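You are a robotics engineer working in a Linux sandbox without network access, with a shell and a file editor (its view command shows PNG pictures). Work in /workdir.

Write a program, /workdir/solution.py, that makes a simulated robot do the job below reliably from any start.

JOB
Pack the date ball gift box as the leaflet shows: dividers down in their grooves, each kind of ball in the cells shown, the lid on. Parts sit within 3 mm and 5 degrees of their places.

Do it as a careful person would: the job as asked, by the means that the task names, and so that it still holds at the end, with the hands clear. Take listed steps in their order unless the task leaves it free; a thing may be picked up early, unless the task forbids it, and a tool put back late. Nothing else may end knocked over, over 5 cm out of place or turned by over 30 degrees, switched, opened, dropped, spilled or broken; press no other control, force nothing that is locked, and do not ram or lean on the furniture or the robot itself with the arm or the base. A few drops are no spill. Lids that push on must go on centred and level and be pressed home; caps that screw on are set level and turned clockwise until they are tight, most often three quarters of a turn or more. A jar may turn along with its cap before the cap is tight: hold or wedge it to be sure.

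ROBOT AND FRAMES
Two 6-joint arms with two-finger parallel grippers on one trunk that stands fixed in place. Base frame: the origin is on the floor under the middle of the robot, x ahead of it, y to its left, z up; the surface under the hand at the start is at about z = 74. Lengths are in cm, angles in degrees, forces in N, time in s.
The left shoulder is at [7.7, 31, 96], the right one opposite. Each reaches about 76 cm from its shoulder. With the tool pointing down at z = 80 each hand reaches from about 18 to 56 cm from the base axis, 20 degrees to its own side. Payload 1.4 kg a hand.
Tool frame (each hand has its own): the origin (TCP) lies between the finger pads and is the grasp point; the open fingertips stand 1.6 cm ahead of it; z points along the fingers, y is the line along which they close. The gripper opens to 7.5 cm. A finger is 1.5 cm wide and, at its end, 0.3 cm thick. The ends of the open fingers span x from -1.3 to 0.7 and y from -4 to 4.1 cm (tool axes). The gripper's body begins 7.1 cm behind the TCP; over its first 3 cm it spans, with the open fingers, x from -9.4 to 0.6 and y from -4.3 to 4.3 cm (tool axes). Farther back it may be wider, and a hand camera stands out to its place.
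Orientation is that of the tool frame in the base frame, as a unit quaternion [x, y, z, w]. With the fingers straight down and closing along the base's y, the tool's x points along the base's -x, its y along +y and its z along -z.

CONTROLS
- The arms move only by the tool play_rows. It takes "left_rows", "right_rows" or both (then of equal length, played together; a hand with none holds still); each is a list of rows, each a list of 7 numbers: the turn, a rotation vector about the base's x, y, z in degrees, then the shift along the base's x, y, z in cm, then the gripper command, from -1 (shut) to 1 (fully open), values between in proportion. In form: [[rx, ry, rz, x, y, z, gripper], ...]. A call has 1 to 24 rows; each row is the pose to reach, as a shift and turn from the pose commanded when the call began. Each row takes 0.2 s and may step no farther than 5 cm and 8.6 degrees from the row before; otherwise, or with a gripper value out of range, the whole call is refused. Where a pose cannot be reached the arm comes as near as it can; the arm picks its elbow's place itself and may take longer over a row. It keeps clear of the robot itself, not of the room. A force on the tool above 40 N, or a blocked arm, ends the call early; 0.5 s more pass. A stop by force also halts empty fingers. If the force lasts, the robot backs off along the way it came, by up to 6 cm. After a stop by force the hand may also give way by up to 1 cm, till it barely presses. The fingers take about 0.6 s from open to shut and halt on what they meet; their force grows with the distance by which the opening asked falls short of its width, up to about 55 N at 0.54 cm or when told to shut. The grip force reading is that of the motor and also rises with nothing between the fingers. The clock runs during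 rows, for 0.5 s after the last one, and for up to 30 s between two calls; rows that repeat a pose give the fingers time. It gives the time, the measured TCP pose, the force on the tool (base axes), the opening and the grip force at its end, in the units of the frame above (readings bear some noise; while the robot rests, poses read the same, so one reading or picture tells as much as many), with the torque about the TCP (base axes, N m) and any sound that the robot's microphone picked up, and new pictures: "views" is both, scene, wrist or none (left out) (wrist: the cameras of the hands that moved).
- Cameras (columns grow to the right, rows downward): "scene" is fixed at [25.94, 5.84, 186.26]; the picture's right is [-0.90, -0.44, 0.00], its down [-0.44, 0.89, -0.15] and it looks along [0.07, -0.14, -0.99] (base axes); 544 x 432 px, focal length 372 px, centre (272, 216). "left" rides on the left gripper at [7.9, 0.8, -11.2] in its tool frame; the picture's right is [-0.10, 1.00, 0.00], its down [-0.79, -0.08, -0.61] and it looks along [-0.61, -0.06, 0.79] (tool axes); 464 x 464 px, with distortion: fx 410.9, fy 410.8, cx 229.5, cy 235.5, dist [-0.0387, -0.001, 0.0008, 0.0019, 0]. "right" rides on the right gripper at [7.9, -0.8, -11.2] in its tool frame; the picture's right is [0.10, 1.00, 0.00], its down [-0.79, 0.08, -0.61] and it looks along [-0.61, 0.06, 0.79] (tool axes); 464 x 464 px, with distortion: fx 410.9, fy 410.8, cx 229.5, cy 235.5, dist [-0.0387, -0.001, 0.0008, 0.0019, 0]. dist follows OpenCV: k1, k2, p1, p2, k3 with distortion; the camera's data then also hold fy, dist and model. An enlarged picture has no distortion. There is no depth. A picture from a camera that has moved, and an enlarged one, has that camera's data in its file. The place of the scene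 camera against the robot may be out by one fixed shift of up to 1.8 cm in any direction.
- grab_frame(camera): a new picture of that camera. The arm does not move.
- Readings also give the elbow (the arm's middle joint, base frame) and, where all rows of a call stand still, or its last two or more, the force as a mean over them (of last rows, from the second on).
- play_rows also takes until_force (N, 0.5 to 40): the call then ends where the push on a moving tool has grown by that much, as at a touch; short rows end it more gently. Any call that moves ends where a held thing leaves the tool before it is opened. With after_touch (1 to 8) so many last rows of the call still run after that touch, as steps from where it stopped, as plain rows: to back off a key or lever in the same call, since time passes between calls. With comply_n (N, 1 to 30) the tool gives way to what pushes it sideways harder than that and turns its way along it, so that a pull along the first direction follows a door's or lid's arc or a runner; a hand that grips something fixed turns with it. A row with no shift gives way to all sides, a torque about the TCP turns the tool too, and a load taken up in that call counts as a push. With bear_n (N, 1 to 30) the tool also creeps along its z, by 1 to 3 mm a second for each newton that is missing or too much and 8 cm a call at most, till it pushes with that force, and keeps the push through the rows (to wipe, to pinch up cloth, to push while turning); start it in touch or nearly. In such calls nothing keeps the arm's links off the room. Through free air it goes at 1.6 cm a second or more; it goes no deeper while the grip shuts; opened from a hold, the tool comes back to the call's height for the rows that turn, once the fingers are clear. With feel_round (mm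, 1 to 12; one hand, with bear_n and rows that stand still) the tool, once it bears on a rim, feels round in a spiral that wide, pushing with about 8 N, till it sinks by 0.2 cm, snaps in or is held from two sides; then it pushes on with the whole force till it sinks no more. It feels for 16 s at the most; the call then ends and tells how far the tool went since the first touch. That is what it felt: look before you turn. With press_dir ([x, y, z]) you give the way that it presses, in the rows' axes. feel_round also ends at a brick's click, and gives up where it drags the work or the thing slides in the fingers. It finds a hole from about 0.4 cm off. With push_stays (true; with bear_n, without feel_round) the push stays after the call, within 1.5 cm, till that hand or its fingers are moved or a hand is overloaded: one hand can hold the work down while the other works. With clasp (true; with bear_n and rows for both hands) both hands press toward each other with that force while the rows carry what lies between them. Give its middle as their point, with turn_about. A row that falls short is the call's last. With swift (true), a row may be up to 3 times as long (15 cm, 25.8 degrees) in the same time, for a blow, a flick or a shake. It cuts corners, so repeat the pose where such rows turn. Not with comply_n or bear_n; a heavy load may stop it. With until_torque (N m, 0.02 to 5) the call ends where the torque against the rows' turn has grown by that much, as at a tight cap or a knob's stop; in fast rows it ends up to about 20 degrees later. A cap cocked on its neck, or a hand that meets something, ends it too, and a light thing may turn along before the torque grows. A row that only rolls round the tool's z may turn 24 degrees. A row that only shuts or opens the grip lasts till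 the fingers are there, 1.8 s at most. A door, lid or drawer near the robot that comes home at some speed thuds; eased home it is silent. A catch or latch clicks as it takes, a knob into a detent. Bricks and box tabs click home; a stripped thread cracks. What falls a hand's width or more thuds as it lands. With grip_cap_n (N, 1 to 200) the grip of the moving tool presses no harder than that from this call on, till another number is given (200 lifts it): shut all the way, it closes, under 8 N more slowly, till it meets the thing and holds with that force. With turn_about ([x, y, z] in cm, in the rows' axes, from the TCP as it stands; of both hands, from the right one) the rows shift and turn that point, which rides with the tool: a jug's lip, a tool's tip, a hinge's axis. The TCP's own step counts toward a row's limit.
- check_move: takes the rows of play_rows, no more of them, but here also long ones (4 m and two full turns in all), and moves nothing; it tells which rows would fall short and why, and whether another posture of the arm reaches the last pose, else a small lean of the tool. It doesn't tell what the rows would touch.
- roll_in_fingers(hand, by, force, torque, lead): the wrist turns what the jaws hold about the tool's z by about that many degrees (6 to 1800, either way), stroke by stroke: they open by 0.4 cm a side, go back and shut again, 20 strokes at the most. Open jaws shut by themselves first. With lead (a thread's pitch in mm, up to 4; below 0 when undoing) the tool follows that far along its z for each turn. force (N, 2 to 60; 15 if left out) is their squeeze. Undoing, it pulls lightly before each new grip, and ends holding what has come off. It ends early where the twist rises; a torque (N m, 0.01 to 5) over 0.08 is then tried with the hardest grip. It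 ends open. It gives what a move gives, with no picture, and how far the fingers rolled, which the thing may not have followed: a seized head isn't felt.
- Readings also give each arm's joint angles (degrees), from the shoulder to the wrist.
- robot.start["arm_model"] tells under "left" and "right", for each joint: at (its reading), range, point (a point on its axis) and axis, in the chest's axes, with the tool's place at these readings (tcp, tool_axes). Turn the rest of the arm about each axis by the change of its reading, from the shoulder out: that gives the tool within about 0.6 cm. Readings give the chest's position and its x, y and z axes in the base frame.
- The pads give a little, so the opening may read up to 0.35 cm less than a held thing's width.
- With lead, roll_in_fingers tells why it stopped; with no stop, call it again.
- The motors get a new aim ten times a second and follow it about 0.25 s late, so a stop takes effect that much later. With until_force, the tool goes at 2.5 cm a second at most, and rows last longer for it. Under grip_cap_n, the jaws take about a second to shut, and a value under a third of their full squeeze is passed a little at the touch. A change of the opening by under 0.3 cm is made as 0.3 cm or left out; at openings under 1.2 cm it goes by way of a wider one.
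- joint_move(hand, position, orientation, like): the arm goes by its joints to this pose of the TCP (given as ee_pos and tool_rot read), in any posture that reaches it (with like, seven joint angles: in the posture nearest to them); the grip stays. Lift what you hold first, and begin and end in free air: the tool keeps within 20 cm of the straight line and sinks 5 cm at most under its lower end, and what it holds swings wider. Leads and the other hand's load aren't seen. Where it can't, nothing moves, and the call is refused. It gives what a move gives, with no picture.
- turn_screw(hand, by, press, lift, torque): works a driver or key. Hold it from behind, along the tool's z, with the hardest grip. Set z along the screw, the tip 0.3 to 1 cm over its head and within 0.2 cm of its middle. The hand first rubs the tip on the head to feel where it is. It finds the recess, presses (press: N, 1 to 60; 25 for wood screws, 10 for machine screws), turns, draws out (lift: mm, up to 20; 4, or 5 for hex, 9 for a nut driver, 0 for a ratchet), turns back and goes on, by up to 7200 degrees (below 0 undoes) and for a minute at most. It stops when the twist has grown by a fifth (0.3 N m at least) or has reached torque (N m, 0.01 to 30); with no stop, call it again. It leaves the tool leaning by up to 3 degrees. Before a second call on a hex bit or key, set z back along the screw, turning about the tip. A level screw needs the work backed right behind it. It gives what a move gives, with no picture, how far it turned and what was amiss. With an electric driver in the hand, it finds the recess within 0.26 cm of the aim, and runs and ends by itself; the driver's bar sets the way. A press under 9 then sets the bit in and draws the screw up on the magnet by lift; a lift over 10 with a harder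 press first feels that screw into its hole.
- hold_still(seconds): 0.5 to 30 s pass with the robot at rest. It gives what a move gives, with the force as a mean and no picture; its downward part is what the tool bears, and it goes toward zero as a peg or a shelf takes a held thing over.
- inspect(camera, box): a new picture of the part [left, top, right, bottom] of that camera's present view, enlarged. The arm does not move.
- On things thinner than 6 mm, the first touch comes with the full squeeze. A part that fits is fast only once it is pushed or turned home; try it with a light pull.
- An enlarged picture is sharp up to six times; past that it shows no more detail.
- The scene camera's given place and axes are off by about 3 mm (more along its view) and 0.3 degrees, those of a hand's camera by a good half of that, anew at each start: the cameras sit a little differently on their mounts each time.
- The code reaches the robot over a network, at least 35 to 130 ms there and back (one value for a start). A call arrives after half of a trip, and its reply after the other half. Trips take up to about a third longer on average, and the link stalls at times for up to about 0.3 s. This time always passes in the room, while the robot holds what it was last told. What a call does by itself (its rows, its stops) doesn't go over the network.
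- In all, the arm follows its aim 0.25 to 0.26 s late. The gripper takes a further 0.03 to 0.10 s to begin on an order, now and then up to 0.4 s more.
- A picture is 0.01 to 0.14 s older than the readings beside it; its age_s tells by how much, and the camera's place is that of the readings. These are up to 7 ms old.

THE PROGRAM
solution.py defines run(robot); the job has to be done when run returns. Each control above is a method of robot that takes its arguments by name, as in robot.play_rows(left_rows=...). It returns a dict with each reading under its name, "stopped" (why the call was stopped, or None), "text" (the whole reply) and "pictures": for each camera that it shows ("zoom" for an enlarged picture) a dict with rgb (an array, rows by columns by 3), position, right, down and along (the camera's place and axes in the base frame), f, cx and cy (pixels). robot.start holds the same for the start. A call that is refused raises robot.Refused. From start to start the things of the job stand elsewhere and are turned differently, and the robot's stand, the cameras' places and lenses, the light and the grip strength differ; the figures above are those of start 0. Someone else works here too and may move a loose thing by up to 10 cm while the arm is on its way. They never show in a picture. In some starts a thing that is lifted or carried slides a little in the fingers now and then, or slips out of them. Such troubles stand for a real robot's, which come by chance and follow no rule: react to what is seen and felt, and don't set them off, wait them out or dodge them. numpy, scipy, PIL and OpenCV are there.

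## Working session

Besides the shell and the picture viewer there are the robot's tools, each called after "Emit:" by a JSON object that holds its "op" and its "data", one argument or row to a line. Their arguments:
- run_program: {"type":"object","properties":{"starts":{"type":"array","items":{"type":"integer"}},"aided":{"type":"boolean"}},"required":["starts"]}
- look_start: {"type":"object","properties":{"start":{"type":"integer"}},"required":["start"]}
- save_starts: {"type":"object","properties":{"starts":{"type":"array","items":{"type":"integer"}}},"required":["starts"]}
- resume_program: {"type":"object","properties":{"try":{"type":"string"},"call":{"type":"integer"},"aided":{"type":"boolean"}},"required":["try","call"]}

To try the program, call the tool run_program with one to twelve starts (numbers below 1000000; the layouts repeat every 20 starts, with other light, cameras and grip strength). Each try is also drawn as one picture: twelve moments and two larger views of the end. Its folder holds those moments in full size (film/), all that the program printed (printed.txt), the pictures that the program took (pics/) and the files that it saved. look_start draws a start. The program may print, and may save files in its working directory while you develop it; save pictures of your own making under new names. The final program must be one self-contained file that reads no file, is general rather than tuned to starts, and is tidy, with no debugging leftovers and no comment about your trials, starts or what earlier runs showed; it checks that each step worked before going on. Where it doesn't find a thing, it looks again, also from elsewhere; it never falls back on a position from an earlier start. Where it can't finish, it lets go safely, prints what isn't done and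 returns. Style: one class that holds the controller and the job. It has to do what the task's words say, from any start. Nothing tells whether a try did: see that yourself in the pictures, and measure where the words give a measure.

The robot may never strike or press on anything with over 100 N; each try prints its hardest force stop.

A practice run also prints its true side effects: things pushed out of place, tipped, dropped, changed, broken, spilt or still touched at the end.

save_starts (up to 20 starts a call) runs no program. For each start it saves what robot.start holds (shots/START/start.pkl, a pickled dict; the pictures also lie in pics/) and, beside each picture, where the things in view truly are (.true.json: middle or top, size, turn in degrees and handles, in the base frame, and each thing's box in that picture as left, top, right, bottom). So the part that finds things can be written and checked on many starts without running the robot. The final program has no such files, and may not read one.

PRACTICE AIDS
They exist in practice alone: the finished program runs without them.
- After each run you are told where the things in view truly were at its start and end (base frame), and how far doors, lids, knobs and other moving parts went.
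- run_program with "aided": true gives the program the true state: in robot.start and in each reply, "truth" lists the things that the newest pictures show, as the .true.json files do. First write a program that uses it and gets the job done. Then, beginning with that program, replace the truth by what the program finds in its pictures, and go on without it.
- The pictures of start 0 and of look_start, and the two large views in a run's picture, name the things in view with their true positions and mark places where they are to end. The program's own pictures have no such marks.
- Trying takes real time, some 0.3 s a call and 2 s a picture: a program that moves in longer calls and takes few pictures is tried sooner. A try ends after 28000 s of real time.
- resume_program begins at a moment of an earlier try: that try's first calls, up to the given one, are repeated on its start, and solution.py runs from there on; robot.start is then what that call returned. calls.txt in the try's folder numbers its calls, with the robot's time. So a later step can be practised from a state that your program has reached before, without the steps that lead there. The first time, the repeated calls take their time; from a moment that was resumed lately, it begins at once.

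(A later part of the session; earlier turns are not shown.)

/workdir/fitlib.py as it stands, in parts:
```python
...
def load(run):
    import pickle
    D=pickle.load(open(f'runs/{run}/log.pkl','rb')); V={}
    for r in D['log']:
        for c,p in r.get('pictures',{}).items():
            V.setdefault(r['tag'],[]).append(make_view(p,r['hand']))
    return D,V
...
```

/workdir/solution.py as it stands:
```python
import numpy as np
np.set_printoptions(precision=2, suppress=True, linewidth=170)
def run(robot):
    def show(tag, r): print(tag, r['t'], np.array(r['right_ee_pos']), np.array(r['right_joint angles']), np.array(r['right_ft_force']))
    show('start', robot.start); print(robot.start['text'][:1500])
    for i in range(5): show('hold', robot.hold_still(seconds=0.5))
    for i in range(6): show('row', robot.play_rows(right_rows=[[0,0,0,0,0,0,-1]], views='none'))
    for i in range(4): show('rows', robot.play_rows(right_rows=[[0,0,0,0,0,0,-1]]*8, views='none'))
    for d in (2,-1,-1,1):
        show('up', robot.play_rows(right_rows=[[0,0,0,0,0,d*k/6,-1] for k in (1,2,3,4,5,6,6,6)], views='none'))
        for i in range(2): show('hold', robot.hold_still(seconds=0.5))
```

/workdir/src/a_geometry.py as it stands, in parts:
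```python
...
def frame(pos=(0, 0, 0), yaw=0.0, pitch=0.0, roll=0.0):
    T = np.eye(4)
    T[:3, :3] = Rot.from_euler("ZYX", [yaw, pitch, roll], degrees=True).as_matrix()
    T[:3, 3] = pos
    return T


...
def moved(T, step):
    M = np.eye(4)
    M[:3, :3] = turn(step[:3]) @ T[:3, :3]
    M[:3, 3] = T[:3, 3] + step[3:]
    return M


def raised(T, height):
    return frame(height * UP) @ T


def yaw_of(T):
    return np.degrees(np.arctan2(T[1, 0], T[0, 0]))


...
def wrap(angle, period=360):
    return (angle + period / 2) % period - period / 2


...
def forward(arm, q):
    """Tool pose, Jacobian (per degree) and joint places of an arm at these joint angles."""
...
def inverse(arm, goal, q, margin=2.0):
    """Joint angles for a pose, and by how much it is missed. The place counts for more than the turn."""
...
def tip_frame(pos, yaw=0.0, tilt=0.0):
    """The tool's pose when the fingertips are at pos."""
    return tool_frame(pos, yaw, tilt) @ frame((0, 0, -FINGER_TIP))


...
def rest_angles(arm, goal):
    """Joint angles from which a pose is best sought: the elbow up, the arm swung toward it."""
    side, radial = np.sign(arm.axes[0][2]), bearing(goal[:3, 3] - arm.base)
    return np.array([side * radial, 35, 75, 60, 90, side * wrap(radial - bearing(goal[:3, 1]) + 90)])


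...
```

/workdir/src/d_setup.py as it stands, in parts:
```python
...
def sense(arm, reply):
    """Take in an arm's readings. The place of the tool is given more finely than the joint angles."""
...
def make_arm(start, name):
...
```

```bash
cd /workdir && cat > an8.py <<'E'
from lib import *
import sys
run=sys.argv[1]; st=int(run.split('start')[1])
log=pickle.load(open(f'runs/{run}/log.pkl','rb'))
start=pickle.load(open(f'shots/{st%20}/start.pkl','rb'))
name='right'
arm=make_arm(start,name)
cmd=arm.read
for n,(fn,kw,r) in enumerate(log,1):
    if fn!='play_rows' or name+'_rows' not in kw: continue
    rows=kw[name+'_rows']; q0=arm.q
    qc=np.array([inverse(arm,moved(cmd,np.array(row[:6])),arm.q,-5)[0] for row in rows])
    cmd=moved(cmd,np.array(rows[-1][:6]))
    sense(arm,r)
    J=forward(arm,arm.q)[1]
    F=np.array(r.get(name+'_mean force',r[name+'_ft_force']));M=np.array(r[name+'_moment'])
    tau=np.degrees(J[3:].T@F)/100+J[:3].T@M
    est=-np.degrees(tau/JOINT_STIFFNESS)
    res=qc[-1]-arm.q-est
    if int(sys.argv[2])<=n<=int(sys.argv[3]): print(n,round(arm.q[2]),'lead',qc[-1]-arm.q,'est',est,'res',res,(J@res)[3:])
E
python3 an8.py 015_start6 17 110 | cut -c1-200
```

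```text
17 46 lead [ 0.16  0.33  0.16 -0.55 -0.28 -0.34] est [ 0.07  0.27  0.16 -0.05 -0.65 -0.19] res [ 0.09  0.06  0.01 -0.5   0.36 -0.15] [ 0.17  0.12 -0.06]
21 45 lead [ 0.01  0.74 -0.03 -0.57 -0.71  0.39] est [ 0.19 -0.37 -0.85 -6.84 -0.63 -0.74] res [-0.18  1.11  0.82  6.27 -0.08  1.13] [-2.26 -2.52 -0.86]
24 45 lead [-0.01  0.9  -0.21 -0.04 -0.47 -0.02] est [-0.13  0.21  0.13  0.21 -0.06  0.13] res [ 0.12  0.68 -0.34 -0.26 -0.41 -0.15] [-0.09  0.21 -0.45]
27 45 lead [ 0.    1.32 -0.42  0.24 -0.13 -0.01] est [ 0.17 -0.12 -0.6  -5.71 -0.44 -0.48] res [-0.17  1.43  0.18  5.94  0.31  0.48] [-1.9  -2.35 -0.81]
30 45 lead [ 0.11  0.49 -0.29 -0.05 -0.02 -0.01] est [ 0.03 -0.07 -0.09 -0.71 -0.03 -0.19] res [ 0.08  0.56 -0.2   0.65  0.01  0.18] [-0.29 -0.2  -0.33]
33 44 lead [ 0.08  0.33  0.41 -0.35  0.07 -0.32] est [-0.05 -0.59 -1.03 -7.59  0.26 -1.06] res [ 0.13  0.93  1.44  7.24 -0.19  0.73] [-2.88 -2.79 -0.89]
36 44 lead [-0.01  0.69 -0.32  0.4  -0.03  0.03] est [-0.11 -0.4  -0.67 -4.67  0.47 -0.64] res [ 0.1   1.09  0.36  5.06 -0.5   0.67] [-1.98 -1.73 -0.69]
39 43 lead [ 0.1   0.06  0.23 -0.92  0.1   0.05] est [ 0.19 -0.72 -1.06 -7.19 -0.39 -0.69] res [-0.08  0.78  1.29  6.27  0.49  0.74] [-2.24 -2.66 -0.7 ]
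42 43 lead [ 0.01  0.65  0.11 -0.54  0.01  0.04] est [ 0.08 -0.48 -1.02 -8.14 -0.19 -0.96] res [-0.07  1.14  1.12  7.6   0.2   1.  ] [-2.73 -3.02 -0.86]
45 43 lead [ 0.11 -0.03  0.13  0.1   0.13  0.05] est [ 0.04 -0.25 -0.32 -2.04  0.09 -0.38] res [0.07 0.21 0.45 2.14 0.05 0.43] [-0.85 -0.82 -0.2 ]
48 42 lead [ 0.02  0.97  0.18 -0.02  0.02  0.01] est [ 0.12 -0.21 -0.65 -5.71 -0.17 -0.31] res [-0.1   1.19  0.83  5.69  0.19  0.32] [-2.03 -2.37 -0.84]
51 42 lead [-0.01  0.39 -0.33  0.26  0.04  0.06] est [ 0.12 -0.59 -0.93 -6.4   0.04 -0.69] res [-0.13  0.98  0.59  6.66 -0.    0.76] [-2.25 -2.52 -0.54]
54 43 lead [ 0.05  0.1   0.05  0.28  0.04 -0.03] est [ 0.06  0.72  1.05  6.84 -0.31  1.08] res [-0.01 -0.62 -1.   -6.56  0.35 -1.11] [2.46 2.4  0.41]
57 43 lead [ 0.05  0.26 -0.08 -0.04  0.09 -0.38] est [-0.    0.5   0.68  4.36  0.1   0.34] res [ 0.05 -0.24 -0.77 -4.41 -0.01 -0.72] [1.56 1.69 0.19]
60 42 lead [ 0.11  0.73 -0.22  0.07  0.09  0.03] est [ 0.13 -0.72 -1.26 -9.36 -0.23 -0.81] res [-0.02  1.45  1.04  9.43  0.32  0.84] [-3.27 -3.62 -0.86]
63 42 lead [ 0.09  0.06  0.28 -0.31  0.08  0.06] est [ 0.08  0.3   0.27  1.31 -0.13  0.12] res [ 0.01 -0.24  0.01 -1.62  0.21 -0.05] [0.55 0.51 0.09]
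66 41 lead [ 0.09  0.5   0.1  -0.23  0.11  0.09] est [-0.06  0.23  0.09 -0.44  0.33 -0.1 ] res [ 0.15  0.27  0.01  0.21 -0.22  0.19] [-0.26  0.01 -0.21]
69 41 lead [ 0.06 -0.15 -0.13 -0.29  0.16 -0.3 ] est [-0.08  0.46  0.69  4.66 -0.07  0.52] res [ 0.14 -0.61 -0.82 -4.95  0.23 -0.82] [1.8  1.95 0.45]
72 40 lead [-0.32  0.3   0.63 -0.79 -0.66 -0.55] est [ -0.02  -0.89  -1.53 -11.56   0.27  -1.25] res [-0.29  1.19  2.15 10.77 -0.93  0.7 ] [-4.05 -4.23 -1.12]
75 41 lead [-0.28 -0.11  0.33 -0.19  0.05 -0.13] est [-0.06 -0.41 -0.51 -3.12  0.37 -0.53] res [-0.22  0.3   0.84  2.94 -0.31  0.4 ] [-1.13 -1.3  -0.36]
78 40 lead [ 0.04 -0.04  0.18 -0.24  0.94 -0.33] est [ 0.04 -0.14 -0.21 -1.54  0.29 -0.45] res [0.01 0.1  0.39 1.3  0.65 0.12] [-0.39 -0.67 -0.12]
81 41 lead [-0.15  0.66  0.15 -0.19  0.22 -0.09] est [-0.26  0.52  0.45  1.85  0.42  0.08] res [ 0.11  0.13 -0.3  -2.04 -0.2  -0.17] [ 0.56  0.8  -0.14]
84 39 lead [ 0.01 -0.11  1.43 -0.97 -0.35 -0.22] est [-0.07  0.49  0.57  3.42 -0.19  0.13] res [ 0.08 -0.6   0.85 -4.39 -0.16 -0.35] [ 1.06  1.26 -0.11]
87 40 lead [-0.04 -0.1   0.53 -0.51 -0.49  0.38] est [ 0.02  0.12  0.09  0.28 -0.27  0.23] res [-0.05 -0.21  0.44 -0.78 -0.22  0.15] [ 0.1   0.15 -0.05]
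90 40 lead [ 0.05  1.28 -0.21 -0.    0.12  0.03] est [ 0.01  1.    0.64  0.95 -0.63 -0.15] res [ 0.04  0.28 -0.85 -0.95  0.75  0.18] [0.61 0.39 0.05]
93 40 lead [ 0.07  0.32 -0.29 -0.02  0.18  0.02] est [-0.05  0.22  0.14  0.2  -0.06  0.14] res [ 0.12  0.09 -0.43 -0.22  0.25 -0.11] [0.17 0.21 0.08]
96 40 lead [ 0.04  0.16 -0.15 -0.14 -0.45  0.01] est [ 0.07  0.38  0.53  3.55 -0.58  0.46] res [-0.02 -0.22 -0.68 -3.69  0.13 -0.45] [1.39 1.35 0.15]
99 39 lead [ 0.06  0.15  0.92 -1.28 -0.47 -0.01] est [-0.02 -0.18 -0.36 -3.02  0.11 -0.33] res [ 0.08  0.33  1.27  1.74 -0.58  0.32] [-1.14 -0.84 -0.64]
102 38 lead [ 0.11  0.01  0.71 -0.26  0.09  0.69] est [ 0.03  0.46  0.55  3.46 -0.37  0.54] res [ 0.08 -0.46  0.16 -3.72  0.46  0.15] [1.15 1.13 0.08]
105 38 lead [ 0.04  0.4   0.94 -0.63  0.14  0.4 ] est [-0.05  0.08 -0.22 -3.03  0.2  -0.28] res [ 0.08  0.32  1.16  2.4  -0.06  0.67] [-1.21 -1.1  -0.51]
108 37 lead [ 0.03  0.8   1.   -0.32  0.14  0.14] est [0.09 1.44 1.23 5.66 0.35 0.56] res [-0.05 -0.64 -0.22 -5.98 -0.21 -0.42] [1.92 2.03 0.15]
```

```bash
cd /workdir && cat src/[a-d]*.py > solution.py && cat >> solution.py <<'E'
import pickle
np.set_printoptions(precision=2, suppress=True, linewidth=170)
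def run(robot):
    log=pickle.load(open('/workdir/runs/015_start6/log.pkl','rb'))[:84]
    arm=make_arm(pickle.load(open('/workdir/shots/6/start.pkl','rb')),'right'); cmd=arm.read
    for fn,kw,r in log:
        if 'right_rows' in kw: cmd=moved(cmd,np.array(kw['right_rows'][-1][:6]))
    sense(arm,robot.start)
    S={'cmd':cmd}
    out=open('dev.txt','w')
    def go(qs,tag=''):
        poses=[forward(arm,q)[0] for q in qs]
        r=robot.play_rows(right_rows=[[*map(float,gap(S['cmd'],T)),-1] for T in poses],views='none'); S['cmd']=poses[-1]; sense(arm,r)
        print(tag,'cmd',qs[-1]-q0,'q',arm.q-q0,'lead',qs[-1]-arm.q,file=out)
    qc=inverse(arm,cmd,arm.q,-5)[0]
    q0=qc+[0,-5,0,0,0,0]
    go(np.linspace(qc,q0,5),'lift')
    last=q0
    def to(d,n,tag,rep=2):
        nonlocal last
        go(list(np.linspace(last,q0+d,n+1)[1:])+[q0+d]*rep,tag); last=q0+np.array(d)
    for j in (3,4,5,1,2,0):
        e=np.eye(6)[j]
        for d,n in ((2,1),(-2,1),(2,8),(-2,8),(0,8)): to(e*d,n,f'j{j} n{n}')
E
```

```text
(no output)
```

Emit:
{"op": "resume_program", "data": {
  "try": "015_start6",
  "call": 84,
  "aided": true
}}

```text
start 6: the program ran to its end; ended at 179 s after 31 calls; force stops 0; side effects: gift long is still touched; picture: runs/017_start6/film.png
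truly, at the start (base frame, cm): wooden gift box middle [40.5, 5.2, 75.5], turned -96.0 degrees; long divider middle [40.5, -17.0, 76.3], turned 1.0 degrees; short divider middle [40.6, -20.1, 76.3], turned 1.0 degrees; short divider middle [40.6, -23.2, 76.3], turned 1.0 degrees; short divider middle [40.7, -26.3, 76.3], turned 1.0 degrees; short divider middle [40.8, -29.4, 76.3], turned 1.0 degrees; short divider middle [40.8, -32.5, 76.3], turned 1.0 degrees; coconut ball middle [43.2, 41.3, 76.0], turned 96.0 degrees; plain date ball middle [52.0, 48.8, 75.6], turned -106.0 degrees; sesame ball middle [34.3, 42.1, 76.0], turned -69.0 degrees; coconut ball middle [43.4, 35.6, 76.0], turned -127.0 degrees; plain date ball middle [51.1, 36.0, 76.0], turned 83.0 degrees; sesame ball middle [30.6, 35.4, 76.0], turned 110.0 degrees; pistachio ball middle [37.6, 33.7, 76.0], turned 79.0 degrees; coconut ball middle [43.3, 29.4, 76.0], turned -8.0 degrees; plain date ball middle [49.5, 42.9, 76.0], turned -91.0 degrees
truly, at the end (base frame, cm): wooden gift box middle [40.4, 5.1, 75.5], turned -96.0 degrees; long divider middle [42.0, 6.0, 82.5], turned 84.0 degrees; short divider middle [40.6, -20.0, 76.3], turned 1.0 degrees; short divider middle [40.6, -23.1, 76.3], turned 1.0 degrees; short divider middle [40.7, -26.2, 76.3], turned 1.0 degrees; short divider middle [40.7, -29.3, 76.3], turned 1.0 degrees; short divider middle [40.8, -32.4, 76.3], turned 1.0 degrees; coconut ball middle [43.2, 41.3, 76.0], turned 96.0 degrees; coconut ball middle [43.4, 35.6, 76.0], turned -127.0 degrees; pistachio ball middle [37.6, 33.7, 76.0], turned 79.0 degrees; coconut ball middle [43.3, 29.4, 76.0], turned -8.0 degrees; sesame ball middle [30.6, 29.3, 76.0], turned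 91.0 degrees; pistachio ball middle [45.2, 49.6, 75.6], turned -100.0 degrees; window lid middle [56.0, 2.5, 78.1], turned -91.0 degrees; lid board middle [56.0, 2.5, 74.5], turned -91.0 degrees; steel tray middle [40.0, 35.5, 74.6], turned -90.0 degrees
```

```bash
cd /workdir && cat runs/017_start6/dev.txt | sed 's/cmd \[[^]]*\]//'
```

```text
lift  q [ 0.07  1.51 -0.6   0.5   0.22  0.03] lead [-0.07 -1.51  0.6  -0.5  -0.22 -0.03]
j3 n1  q [-0.02  0.79  0.47  1.57  0.12 -0.07] lead [ 0.02 -0.79 -0.47  0.43 -0.12  0.07]
j3 n1  q [-0.07  0.69 -1.12 -0.91  0.13  0.02] lead [ 0.07 -0.69  1.12 -1.09 -0.13 -0.02]
j3 n8  q [-0.05  0.39  0.59  1.71  0.03 -0.07] lead [ 0.05 -0.39 -0.59  0.29 -0.03  0.07]
j3 n8  q [-0.02  0.26 -0.36 -1.04  0.02 -0.07] lead [ 0.02 -0.26  0.36 -0.96 -0.02  0.07]
j3 n8  q [-0.03  0.39 -0.82  0.48  0.02 -0.07] lead [ 0.03 -0.39  0.82 -0.48 -0.02  0.07]
j4 n1  q [ 0.    0.38  0.12  0.02  1.51 -0.08] lead [-0.   -0.38 -0.12 -0.02  0.49  0.08]
j4 n1  q [-0.04  0.34  0.16  0.09 -1.67 -0.07] lead [ 0.04 -0.34 -0.16 -0.09 -0.33  0.07]
j4 n8  q [-0.08  0.52 -0.33  0.25  1.33 -0.08] lead [ 0.08 -0.52  0.33 -0.25  0.67  0.08]
j4 n8  q [ 0.02  0.54 -0.23  0.24 -1.4  -0.07] lead [-0.02 -0.54  0.23 -0.24 -0.6   0.07]
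j4 n8  q [-0.04  0.51 -0.64  0.65 -0.68 -0.08] lead [ 0.04 -0.51  0.64 -0.65  0.68  0.08]
j5 n1  q [-0.04  0.49  0.13  0.03 -0.58  1.42] lead [ 0.04 -0.49 -0.13 -0.03  0.58  0.58]
j5 n1  q [-0.02  0.51  0.18  0.07 -0.58 -1.87] lead [ 0.02 -0.51 -0.18 -0.07  0.58 -0.13]
j5 n8  q [ 0.03  0.47  0.29  0.11 -0.37  1.63] lead [-0.03 -0.47 -0.29 -0.11  0.37  0.37]
j5 n8  q [-0.08  0.39  0.03  0.02 -0.36 -1.58] lead [ 0.08 -0.39 -0.03 -0.02  0.36 -0.42]
j5 n8  q [-0.01  0.42  0.21 -0.09 -0.39 -0.67] lead [ 0.01 -0.42 -0.21  0.09  0.39  0.67]
j1 n1  q [-0.03  1.11 -0.1   0.11 -0.38 -0.57] lead [ 0.03  0.89  0.1  -0.11  0.38  0.57]
j1 n1  q [-0.03 -0.49  0.28  0.18 -0.28 -0.37] lead [ 0.03 -1.51 -0.28 -0.18  0.28  0.37]
j1 n8  q [-0.09  1.78 -1.04  0.57 -0.26 -0.18] lead [ 0.09  0.22  1.04 -0.57  0.26  0.18]
j1 n8  q [-0.14 -0.12 -1.11  0.61 -0.28 -0.17] lead [ 0.14 -1.88  1.11 -0.61  0.28  0.17]
j1 n8  q [-0.13 -0.44  0.36 -0.01 -0.28 -0.17] lead [ 0.13  0.44 -0.36  0.01  0.28  0.17]
j2 n1  q [-0.05 -0.31  2.29 -0.   -0.17 -0.17] lead [ 0.05  0.31 -0.29  0.    0.17  0.17]
j2 n1  q [-0.05 -0.51 -1.24 -0.13 -0.17 -0.18] lead [ 0.05  0.51 -0.76  0.13  0.17  0.18]
j2 n8  q [-0.06  0.08  1.66  0.07 -0.17 -0.08] lead [ 0.06 -0.08  0.34 -0.07  0.17  0.08]
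j2 n8  q [-0.17  0.12 -2.6   0.5  -0.17 -0.07] lead [ 0.17 -0.12  0.6  -0.5   0.17  0.07]
j2 n8  q [-0.04  0.26 -0.38  0.33 -0.08 -0.08] lead [ 0.04 -0.26  0.38 -0.33  0.08  0.08]
j0 n1  q [ 1.58  0.29 -0.71  0.51 -0.18 -0.07] lead [ 0.42 -0.29  0.71 -0.51  0.18  0.07]
j0 n1  q [-1.64  0.28 -0.63  0.48 -0.18 -0.07] lead [-0.36 -0.28  0.63 -0.48  0.18  0.07]
j0 n8  q [ 1.73  0.21 -0.93  0.16 -0.17 -0.08] lead [ 0.27 -0.21  0.93 -0.16  0.17  0.08]
j0 n8  q [-1.85  0.15  0.28 -0.07 -0.17 -0.17] lead [-0.15 -0.15 -0.28  0.07  0.17  0.17]
j0 n8  q [-0.49  0.22 -0.02  0.07 -0.16 -0.08] lead [ 0.49 -0.22  0.02 -0.07  0.16  0.08]
```

```bash
cd /workdir && python3 - <<'E'
s=open('solution.py').read()
s=s[:s.index("    for j in (3,4,5,1,2,0):")]
s+='''    e=np.eye(6)
    for i in range(3):
        for d in (2,-2): to(e[5]*d,8,f'j5 {d}')
    for i in range(3):
        for d in (2,-2): to(e[0]*d,8,f'j0 {d}')
    for i in range(24): to(e[0]*(-2+0.05*(i+1)),1,f'ramp0 {-2+0.05*(i+1):.2f}',1)
    for i in range(24): to(e[0]*(-0.8)+e[2]*0.15*(i+1),1,f'ramp2 {0.15*(i+1):.2f}',1)
'''
open('solution.py','w').write(s)
E
```

```text
(no output)
```

Emit:
{"op": "resume_program", "data": {
  "try": "015_start6",
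  "call": 84
}}

```text
start 6: the program ran to its end; ended at 196 s after 61 calls; force stops 0; side effects: gift long is still touched; picture: runs/018_start6/film.png
truly, at the start (base frame, cm): wooden gift box middle [40.5, 5.2, 75.5], turned -96.0 degrees; long divider middle [40.5, -17.0, 76.3], turned 1.0 degrees; short divider middle [40.6, -20.1, 76.3], turned 1.0 degrees; short divider middle [40.6, -23.2, 76.3], turned 1.0 degrees; short divider middle [40.7, -26.3, 76.3], turned 1.0 degrees; short divider middle [40.8, -29.4, 76.3], turned 1.0 degrees; short divider middle [40.8, -32.5, 76.3], turned 1.0 degrees; coconut ball middle [43.2, 41.3, 76.0], turned 96.0 degrees; plain date ball middle [52.0, 48.8, 75.6], turned -106.0 degrees; sesame ball middle [34.3, 42.1, 76.0], turned -69.0 degrees; coconut ball middle [43.4, 35.6, 76.0], turned -127.0 degrees; plain date ball middle [51.1, 36.0, 76.0], turned 83.0 degrees; sesame ball middle [30.6, 35.4, 76.0], turned 110.0 degrees; pistachio ball middle [37.6, 33.7, 76.0], turned 79.0 degrees; coconut ball middle [43.3, 29.4, 76.0], turned -8.0 degrees; plain date ball middle [49.5, 42.9, 76.0], turned -91.0 degrees
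truly, at the end (base frame, cm): wooden gift box middle [40.4, 5.1, 75.5], turned -96.0 degrees; long divider middle [41.1, 4.4, 80.8], turned 83.0 degrees; short divider middle [40.6, -20.0, 76.3], turned 1.0 degrees; short divider middle [40.6, -23.1, 76.3], turned 1.0 degrees; short divider middle [40.7, -26.2, 76.3], turned 1.0 degrees; short divider middle [40.7, -29.3, 76.3], turned 1.0 degrees; short divider middle [40.8, -32.4, 76.3], turned 1.0 degrees; coconut ball middle [43.2, 41.3, 76.0], turned 96.0 degrees; coconut ball middle [43.4, 35.6, 76.0], turned -127.0 degrees; pistachio ball middle [37.6, 33.7, 76.0], turned 79.0 degrees; coconut ball middle [43.3, 29.4, 76.0], turned -8.0 degrees; sesame ball middle [30.6, 29.3, 76.0], turned 91.0 degrees; pistachio ball middle [45.2, 49.6, 75.6], turned -100.0 degrees; window lid middle [56.0, 2.5, 78.1], turned -91.0 degrees; lid board middle [56.0, 2.5, 74.5], turned -91.0 degrees; divider rest middle [40.7, -24.7, 74.9], turned -89.0 degrees
```

```bash
cd /workdir && cat runs/018_start6/dev.txt | sed 's/cmd \[[^]]*\]//; s/lead.*//'| awk '{printf "%-58s", $0; if (NR%2==1) print ""}'
```

```text
lift  q [ 0.07  1.51 -0.6   0.5   0.22  0.03]             
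j5 2  q [ 0.03  1.11 -0.2   0.31 -0.07  1.63]             j5 -2  q [-0.01  0.91  0.08  0.18 -0.05 -1.48]            
j5 2  q [-0.05  0.86 -0.53  0.3  -0.07  1.33]             j5 -2  q [ 0.08  0.71 -0.35  0.24 -0.08 -1.38]            
j5 2  q [-0.08  0.76  0.16  0.19 -0.06  1.42]             j5 -2  q [-0.04  0.7  -0.2   0.22 -0.08 -1.67]            
j0 2  q [ 1.65  0.78 -0.31  0.32 -0.07 -0.57]             j0 -2  q [-1.82  0.64  0.27  0.04 -0.08 -0.08]            
j0 2  q [ 1.63  0.67 -0.74  0.37 -0.06 -0.08]             j0 -2  q [-1.78  0.62  0.48  0.07 -0.06 -0.08]            
j0 2  q [ 1.73  0.66  0.57  0.09 -0.06 -0.07]             j0 -2  q [-1.67  0.51 -0.4   0.4  -0.07 -0.07]            
ramp0 -1.95  q [-1.68  0.52 -0.4   0.4  -0.06 -0.07]      ramp0 -1.90  q [-1.68  0.52 -0.4   0.4  -0.06 -0.07]      
ramp0 -1.85  q [-1.7   0.52 -0.4   0.4  -0.06 -0.08]      ramp0 -1.80  q [-1.68  0.49 -0.34  0.36 -0.06 -0.08]      
ramp0 -1.75  q [-1.66  0.53 -0.14  0.33 -0.07 -0.08]      ramp0 -1.70  q [-1.66  0.53 -0.14  0.33 -0.07 -0.08]      
ramp0 -1.65  q [-1.67  0.51 -0.09  0.31 -0.07 -0.07]      ramp0 -1.60  q [-1.63  0.52 -0.1   0.29 -0.05  0.02]      
ramp0 -1.55  q [-1.54  0.49 -0.04  0.26  0.03 -0.08]      ramp0 -1.50  q [-1.5   0.5  -0.08  0.3   0.04 -0.09]      
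ramp0 -1.45  q [-1.5   0.52 -0.14  0.34  0.04 -0.08]      ramp0 -1.40  q [-1.43  0.48 -0.15  0.35  0.02 -0.08]      
ramp0 -1.35  q [-1.43  0.49 -0.17  0.33  0.02 -0.08]      ramp0 -1.30  q [-1.37  0.43 -0.71  0.58 -0.07 -0.08]      
ramp0 -1.25  q [-1.42  0.46 -0.73  0.6  -0.08 -0.07]      ramp0 -1.20  q [-1.36  0.48 -0.82  0.6  -0.07 -0.07]      
ramp0 -1.15  q [-1.36  0.46 -0.74  0.58 -0.07 -0.08]      ramp0 -1.10  q [-1.35  0.45 -0.75  0.58 -0.07 -0.08]      
ramp0 -1.05  q [-1.34  0.49 -0.8   0.61 -0.08  0.03]      ramp0 -1.00  q [-1.33  0.48 -0.81  0.61 -0.08  0.03]      
ramp0 -0.95  q [-1.25  0.51 -0.85  0.63 -0.07 -0.08]      ramp0 -0.90  q [-1.23  0.52 -0.85  0.63 -0.08 -0.08]      
ramp0 -0.85  q [-1.19  0.52 -0.84  0.64 -0.06 -0.08]      ramp0 -0.80  q [-1.16  0.48 -0.84  0.67 -0.07 -0.08]      
ramp2 0.15  q [-1.16  0.48 -0.83  0.68 -0.07 -0.07]       ramp2 0.30  q [-1.16  0.5   0.26  0.35 -0.07 -0.08]       
ramp2 0.45  q [-1.12  0.49  0.6   0.31 -0.08 -0.07]       ramp2 0.60  q [-1.11  0.41  1.58 -0.13 -0.09 -0.07]       
ramp2 0.75  q [-1.11  0.39  1.66 -0.13 -0.09 -0.07]       ramp2 0.90  q [-1.11  0.41  1.59 -0.11 -0.09 -0.07]       
ramp2 1.05  q [-1.11  0.41  2.2  -0.2  -0.05 -0.08]       ramp2 1.20  q [-1.11  0.4   2.17 -0.34 -0.05 -0.08]       
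ramp2 1.35  q [-1.14  0.33  1.25  0.33 -0.08 -0.08]       ramp2 1.50  q [-1.04  0.31  1.65  0.13 -0.08 -0.08]       
ramp2 1.65  q [-1.02  0.31  1.97  0.05 -0.08 -0.07]       ramp2 1.80  q [-1.02  0.32  1.97  0.05 -0.09 -0.08]       
ramp2 1.95  q [-1.05  0.32  2.01  0.11 -0.07 -0.07]       ramp2 2.10  q [-1.08  0.29  2.15  0.05 -0.06 -0.08]       
ramp2 2.25  q [-1.1   0.32  2.88 -0.14 -0.09 -0.17]       ramp2 2.40  q [-1.04  0.3   2.86 -0.14 -0.08 -0.08]       
ramp2 2.55  q [-1.06  0.29  2.85 -0.15 -0.07 -0.08]       ramp2 2.70  q [-1.07  0.33  3.19 -0.23 -0.07 -0.08]       
ramp2 2.85  q [-1.11  0.3   3.27 -0.23 -0.09 -0.07]       ramp2 3.00  q [-1.04  0.32  3.36 -0.26 -0.08 -0.08]       
ramp2 3.15  q [-0.98  0.24  3.15  0.18 -0.06 -0.08]       ramp2 3.30  q [-1.05  0.31  3.2   0.2  -0.07 -0.07]       
ramp2 3.45  q [-0.99  0.3   3.85  0.03 -0.06 -0.08]       ramp2 3.60  q [-0.99  0.31  3.86  0.05 -0.06 -0.08]       
```

```bash
cd /workdir && python3 - <<'E'
s=open('solution.py').read()
s=s[:s.index("    e=np.eye(6)\n")]
s+='''    def raw(rows):
        r=robot.play_rows(right_rows=[[*map(float,x),-1] for x in rows],views='none'); sense(arm,r); return arm.q-q0
    for axis,sizes in ((5,(0.001,0.02,0.05,0.1,0.2)),(2,(0.01,0.1,0.3,1.0))):
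        for s in sizes:
            for rep in (1,6):
                Q=np.array([raw([np.eye(6)[axis]*s*(-1)**i]*rep) for i in range(8)])
                print(axis,s,rep,'elbow',Q[:,2],'j0',Q[:,0],file=out)
'''
open('solution.py','w').write(s)
E
```

```text
(no output)
```

Emit:
{"op": "resume_program", "data": {
  "try": "015_start6",
  "call": 84
}}

```text
start 6: the program ran to its end; ended at 305 s after 145 calls; force stops 0; side effects: gift long is still touched; picture: runs/019_start6/film.png
truly, at the start (base frame, cm): wooden gift box middle [40.5, 5.2, 75.5], turned -96.0 degrees; long divider middle [40.5, -17.0, 76.3], turned 1.0 degrees; short divider middle [40.6, -20.1, 76.3], turned 1.0 degrees; short divider middle [40.6, -23.2, 76.3], turned 1.0 degrees; short divider middle [40.7, -26.3, 76.3], turned 1.0 degrees; short divider middle [40.8, -29.4, 76.3], turned 1.0 degrees; short divider middle [40.8, -32.5, 76.3], turned 1.0 degrees; coconut ball middle [43.2, 41.3, 76.0], turned 96.0 degrees; plain date ball middle [52.0, 48.8, 75.6], turned -106.0 degrees; sesame ball middle [34.3, 42.1, 76.0], turned -69.0 degrees; coconut ball middle [43.4, 35.6, 76.0], turned -127.0 degrees; plain date ball middle [51.1, 36.0, 76.0], turned 83.0 degrees; sesame ball middle [30.6, 35.4, 76.0], turned 110.0 degrees; pistachio ball middle [37.6, 33.7, 76.0], turned 79.0 degrees; coconut ball middle [43.3, 29.4, 76.0], turned -8.0 degrees; plain date ball middle [49.5, 42.9, 76.0], turned -91.0 degrees
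truly, at the end (base frame, cm): wooden gift box middle [40.4, 5.1, 75.5], turned -96.0 degrees; long divider middle [41.6, 6.2, 82.3], turned 85.0 degrees; short divider middle [40.6, -20.0, 76.3], turned 1.0 degrees; short divider middle [40.6, -23.1, 76.3], turned 1.0 degrees; short divider middle [40.7, -26.2, 76.3], turned 1.0 degrees; short divider middle [40.7, -29.3, 76.3], turned 1.0 degrees; short divider middle [40.8, -32.4, 76.3], turned 1.0 degrees; coconut ball middle [43.2, 41.3, 76.0], turned 96.0 degrees; coconut ball middle [43.4, 35.6, 76.0], turned -127.0 degrees; pistachio ball middle [37.6, 33.7, 76.0], turned 79.0 degrees; coconut ball middle [43.3, 29.4, 76.0], turned -8.0 degrees; sesame ball middle [30.6, 29.3, 76.0], turned 91.0 degrees; pistachio ball middle [45.2, 49.6, 75.6], turned -100.0 degrees; window lid middle [56.0, 2.5, 78.1], turned -91.0 degrees; lid board middle [56.0, 2.5, 74.5], turned -91.0 degrees; steel tray middle [40.0, 35.5, 74.6], turned -90.0 degrees
```

```bash
cd /workdir && cat runs/019_start6/dev.txt
```

```text
lift cmd [0. 0. 0. 0. 0. 0.] q [-0.08  1.28 -0.45  0.46  0.14  0.12] lead [ 0.08 -1.28  0.45 -0.46 -0.14 -0.12]
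5 0.001 1 elbow [-0.43 -0.44 -0.44 -0.44 -0.44 -0.44 -0.44 -0.44] j0 [-0.06 -0.06 -0.09 -0.09 -0.09 -0.09 -0.09 -0.09]
5 0.001 6 elbow [-0.41 -0.4  -0.35 -0.35 -0.36 -0.36 -0.33 -0.33] j0 [-0.09 -0.1  -0.1  -0.1  -0.11 -0.1  -0.1  -0.1 ]
5 0.02 1 elbow [-0.33 -0.33 -0.33 -0.33 -0.33 -0.33 -0.33 -0.81] j0 [-0.1  -0.1  -0.1  -0.11 -0.11 -0.11 -0.07 -0.  ]
5 0.02 6 elbow [-0.81 -0.81 -0.82 -0.83 -0.82 -0.82 -0.82 -0.83] j0 [-0.09 -0.08 -0.06 -0.01 -0.03 -0.05 -0.05 -0.06]
5 0.05 1 elbow [-0.84 -0.15 -0.12 -0.13 -0.14 -0.14 -0.16 -0.15] j0 [-0.05 -0.05 -0.04 -0.06 -0.07 -0.07 -0.05 -0.05]
5 0.05 6 elbow [-0.15 -0.17 -0.21 -0.22 -0.22 -0.22 -0.22 -0.25] j0 [-0.09 -0.11 -0.07 -0.06 -0.06 -0.06 -0.07 -0.1 ]
5 0.1 1 elbow [-0.34 -1.09 -0.94 -0.87 -0.83 -0.85 -0.83 -0.85] j0 [-0.08 -0.11 -0.14 -0.1  -0.13 -0.13 -0.16 -0.07]
5 0.1 6 elbow [-0.76 -0.53 -0.44 -0.54 -0.51 -0.51 -0.45 -0.45] j0 [-0.05 -0.1  -0.08 -0.08 -0.08 -0.08 -0.08 -0.08]
5 0.2 1 elbow [-0.45 -0.41 -0.82 -0.96 -1.04 -1.06 -1.04 -0.94] j0 [-0.12 -0.12 -0.05 -0.11 -0.07 -0.02 -0.03 -0.05]
5 0.2 6 elbow [-0.85 -0.84 -0.84 -0.71 -0.61 -0.63 -0.63 -0.63] j0 [-0.04 -0.07 -0.03 -0.02  0.04 -0.04 -0.06 -0.06]
2 0.01 1 elbow [-0.63 -0.63 -0.63 -0.63 -0.63 -0.1  -0.09 -0.09] j0 [-0.06 -0.07 -0.07 -0.07 -0.07 -0.03 -0.03 -0.03]
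2 0.01 6 elbow [-0.03 -0.03 -0.04 -0.04 -0.05 -0.06 -0.06 -0.11] j0 [-0.06 -0.06 -0.08 -0.08 -0.09 -0.08 -0.08 -0.08]
2 0.1 1 elbow [-0.09 -0.09 -0.1  -0.1  -0.1  -0.1  -0.1  -0.11] j0 [-0.09 -0.09 -0.08 -0.08 -0.08 -0.08 -0.08 -0.08]
2 0.1 6 elbow [-0.11 -0.12 -0.12 -0.13 -0.14 -0.21 -0.16 -0.14] j0 [-0.08 -0.04 -0.06 -0.07 -0.06 -0.08 -0.08 -0.12]
2 0.3 1 elbow [-0.13 -0.24 -0.28 -0.63 -0.64 -0.7  -0.7  -0.7 ] j0 [-0.09 -0.1  -0.09 -0.01 -0.04 -0.04 -0.04 -0.04]
2 0.3 6 elbow [-0.71 -0.71 -0.71 -0.72 -0.72 -0.73 -0.73 -0.73] j0 [-0.03 -0.03 -0.03 -0.09 -0.09 -0.11 -0.11 -0.11]
2 1.0 1 elbow [-0.85 -0.78 -0.75 -0.82 -0.72 -0.76 -0.82 -0.94] j0 [-0.06 -0.01 -0.    0.05  0.06  0.04  0.08 -0.02]
2 1.0 6 elbow [-0.45 -0.43 -0.25 -0.61 -0.23 -0.3  -0.3   0.15] j0 [ 0.02 -0.01 -0.03 -0.03  0.   -0.06 -0.06 -0.06]
```

```bash
cd /workdir && cat > an9.py <<'E'
from lib import *
for st in range(20):
    start=pickle.load(open(f'shots/{st}/start.pkl','rb'))
    arm=make_arm(start,'right')
    tr={}
    for f in glob.glob(f'shots/{st}/pics/*.true.json')+glob.glob(f'shots/{st}/*.true.json'):
        j=json.load(open(f)); j=j if isinstance(j,list) else j.get('things',j)
        for t in j: tr[t['name']]=t
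    b=tr['wooden gift box']; B=frame((*b['middle'][:2],74),wrap((b.get('turn') or b.get('turn_deg') or b.get('turned'))+90,180))
    out=[]
    for k in (0,1,3,5):
        place = frame((0, PITCH * (k - 3), FLOOR)) if k else frame((0, 0, FLOOR), 90)
        r=[]
        for tilt in (0,15,30):
            T=raised(B@place@tip_frame((-PITCH/2,0,CARD_HEIGHT-1.15),0,tilt),2.2)
            q,m=inverse(arm,T,rest_angles(arm,T),4)
            r.append(f'{q[2]:3.0f}' if m<0.3 else '  -')
        out.append(' '.join(r))
    print(f'{st:2d}',np.round(B[:2,3]),round(yaw_of(B)),' | '.join(out))
E
ls shots/0 shots/0/pics; head -c 400 shots/0/pics/000_scene.true.json; python3 an9.py
```

```text
shots/0:
pics
start.pkl

shots/0/pics:
000_left.json
000_left.png
000_left.true.json
000_right.json
000_right.png
000_right.true.json
000_scene.json
000_scene.png
000_scene.true.json
{"time_s": 0.0, "things": [{"name": "wooden gift box", "centre": [42.3, -14.3, 75.5], "size": [30.0, 11.6, 3.0], "yaw": -84.0, "tilt": 0, "foot_top_z": [74.0, 77.0], "box": [219, 139, 288, 241]}, {"name": "long divider", "centre": [42.2, -37.5, 76.3], "size": [28.0, 0.3, 2.2], "yaw": -4.0, "tilt": 0, "foot_top_z": [75.2, 77.4], "box": [248, 100, 311, 135]}, {"name": "short divider", "centre": [42.Traceback (most recent call last):
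  File "/workdir/an9.py", line 9, in <module>
    b=tr['wooden gift box']; B=frame((*b['middle'][:2],74),wrap((b.get('turn') or b.get('turn_deg') or b.get('turned'))+90,180))
                                       ~^^^^^^^^^^
KeyError: 'middle'
```

```bash
cd /workdir && cat >> lib.py <<'E'
def truth(st):
    things=[]
    for f in sorted(glob.glob(f'/workdir/shots/{st}/pics/*.true.json')):
        for t in json.load(open(f))['things']:
            if not any(t['name']==u['name'] and t['centre']==u['centre'] for u in things): things.append(t)
    return things
def true_frame(st,name,z=74):
    b=[t for t in truth(st) if t['name']==name]
    return frame((*b[0]['centre'][:2],z),wrap(b[0]['yaw']+90,180)) if b else None
E
cat > an9.py <<'E'
from lib import *
for st in range(20):
    start=pickle.load(open(f'shots/{st}/start.pkl','rb'))
    arm=make_arm(start,'right')
    B=true_frame(st,'wooden gift box')
    if B is None: print(st,'no box'); continue
    out=[]
    for k in (0,1,3,5):
        place = frame((0, PITCH * (k - 3), FLOOR)) if k else frame((0, 0, FLOOR), 90)
        r=[]
        for tilt in (0,15,30):
            T=raised(B@place@tip_frame((-PITCH/2,0,CARD_HEIGHT-1.15),0,tilt),2.2)
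            q,m=inverse(arm,T,rest_angles(arm,T),4)
            r.append(f'{q[2]:3.0f}' if m<0.3 else '  -')
        out.append(' '.join(r))
    print(f'{st:2d}',np.round(B[:2,3]),round(yaw_of(B)),' | '.join(out))
E
python3 an9.py
```

```text
 0 [ 42. -14.] 6  96 101 104 |  97 117 135 |  91 111 129 |  78  99 116
 1 [33. -3.] -3  99 114 126 | 117 131 143 |  99 112 123 |  73  88  99
 2 [38.  1.] -4  74  93 108 |  97 113 127 |  75  92 105 |  26  59  76
 3 [43. -9.] -3  82  95 105 |  95 114 131 |  80 100 116 |  53  78  96
 4 [ 41. -10.] 3  90 100 107 |  98 117 135 |  87 107 124 |  68  89 106
 5 [40. -5.] 0  85  98 109 |  99 117 133 |  83 102 117 |  56  78  95
 6 [40.  5.] -6  46  75  94 |  82  99 113 |  49  72  87 |   -   -  44
 7 [38.  1.] 4  74  91 104 |  93 111 127 |  73  93 108 |  31  64  82
 8 [32. -3.] -8  99 115 129 | 120 132 143 | 101 112 121 |  73  86  95
 9 [ 34. -10.] -9 108 121 132 | 124 137 150 | 108 121 132 |  86  99 109
10 [ 32. -11.] 5 116 125 131 | 123 139 155 | 114 129 143 |  98 113 125
11 [34. -6.] -2 101 114 125 | 116 131 144 | 100 115 127 |  77  92 104
12 [33. -9.] -1 109 121 130 | 122 137 151 | 109 123 135 |  89 103 114
13 [42. -1.] 0  67  85  98 |  86 106 122 |  66  87 104 |   -  58  79
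14 [38.  0.] 2  77  93 106 |  96 113 128 |  76  95 109 |  38  66  84
15 [ 35. -11.] 0 110 120 127 | 119 135 151 | 108 123 137 |  90 105 118
16 [ 46. -14.] -3  83  93  99 |  90 111 129 |  79 101 119 |  59  84 102
17 [ 39. -12.] -7  99 110 120 | 111 127 143 |  97 114 128 |  76  93 107
18 [ 37. -15.] 0 111 119 124 | 116 133 150 | 108 125 140 |  93 109 123
19 [32.  7.] 7  72  91 107 |  96 112 125 |  73  90 103 |   -  56  73
```

```bash
cd /workdir && cat > an10.py <<'E'
from lib import *
import re
rows=[]
for run in sorted(glob.glob('runs/01[0-5]_start*'))+sys.argv[1:]:
    try: log=pickle.load(open(run+'/log.pkl','rb')); txt=open(run+'/dev.txt').read()
    except Exception as e: continue
    for m in re.finditer(r'  r c(\d+) dq\[([^]]*)\] err\[([^]]*)\] xyz\[([^]]*)\]',txt):
        n=int(m[1]); dq,err,xyz=[np.array(m[i].split(),float) for i in (2,3,4)]
        if n>len(log) or 'right_joint angles' not in log[n-1][2]: continue
        if np.abs(dq).max()<3: rows.append([log[n-1][2]['right_joint angles'][3],*err,*xyz,dq[2]==0,(dq!=0).sum()==1 and dq[1]!=0])
R=np.array(rows)
for lo,hi in ((30,45),(45,60),(60,80),(80,90),(90,100),(100,140)):
    k=(R[:,0]>=lo)&(R[:,0]<hi)&(R[:,-1]==0)
    if k.sum(): print(lo,hi,k.sum(),np.sqrt((R[k,1:10]**2).mean(0)))
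E
python3 an10.py
```

```text
30 45 23 [0.06 0.28 0.57 0.27 0.12 0.11 0.15 0.17 0.33]
45 60 1 [0.05 0.11 0.24 0.09 0.25 0.04 0.15 0.   0.19]
60 80 54 [0.12 0.37 0.22 0.36 0.29 0.16 0.1  0.11 0.26]
80 90 50 [0.06 0.25 0.1  0.23 0.07 0.09 0.09 0.07 0.16]
90 100 5 [0.06 0.13 0.13 0.13 0.06 0.1  0.03 0.04 0.04]
```

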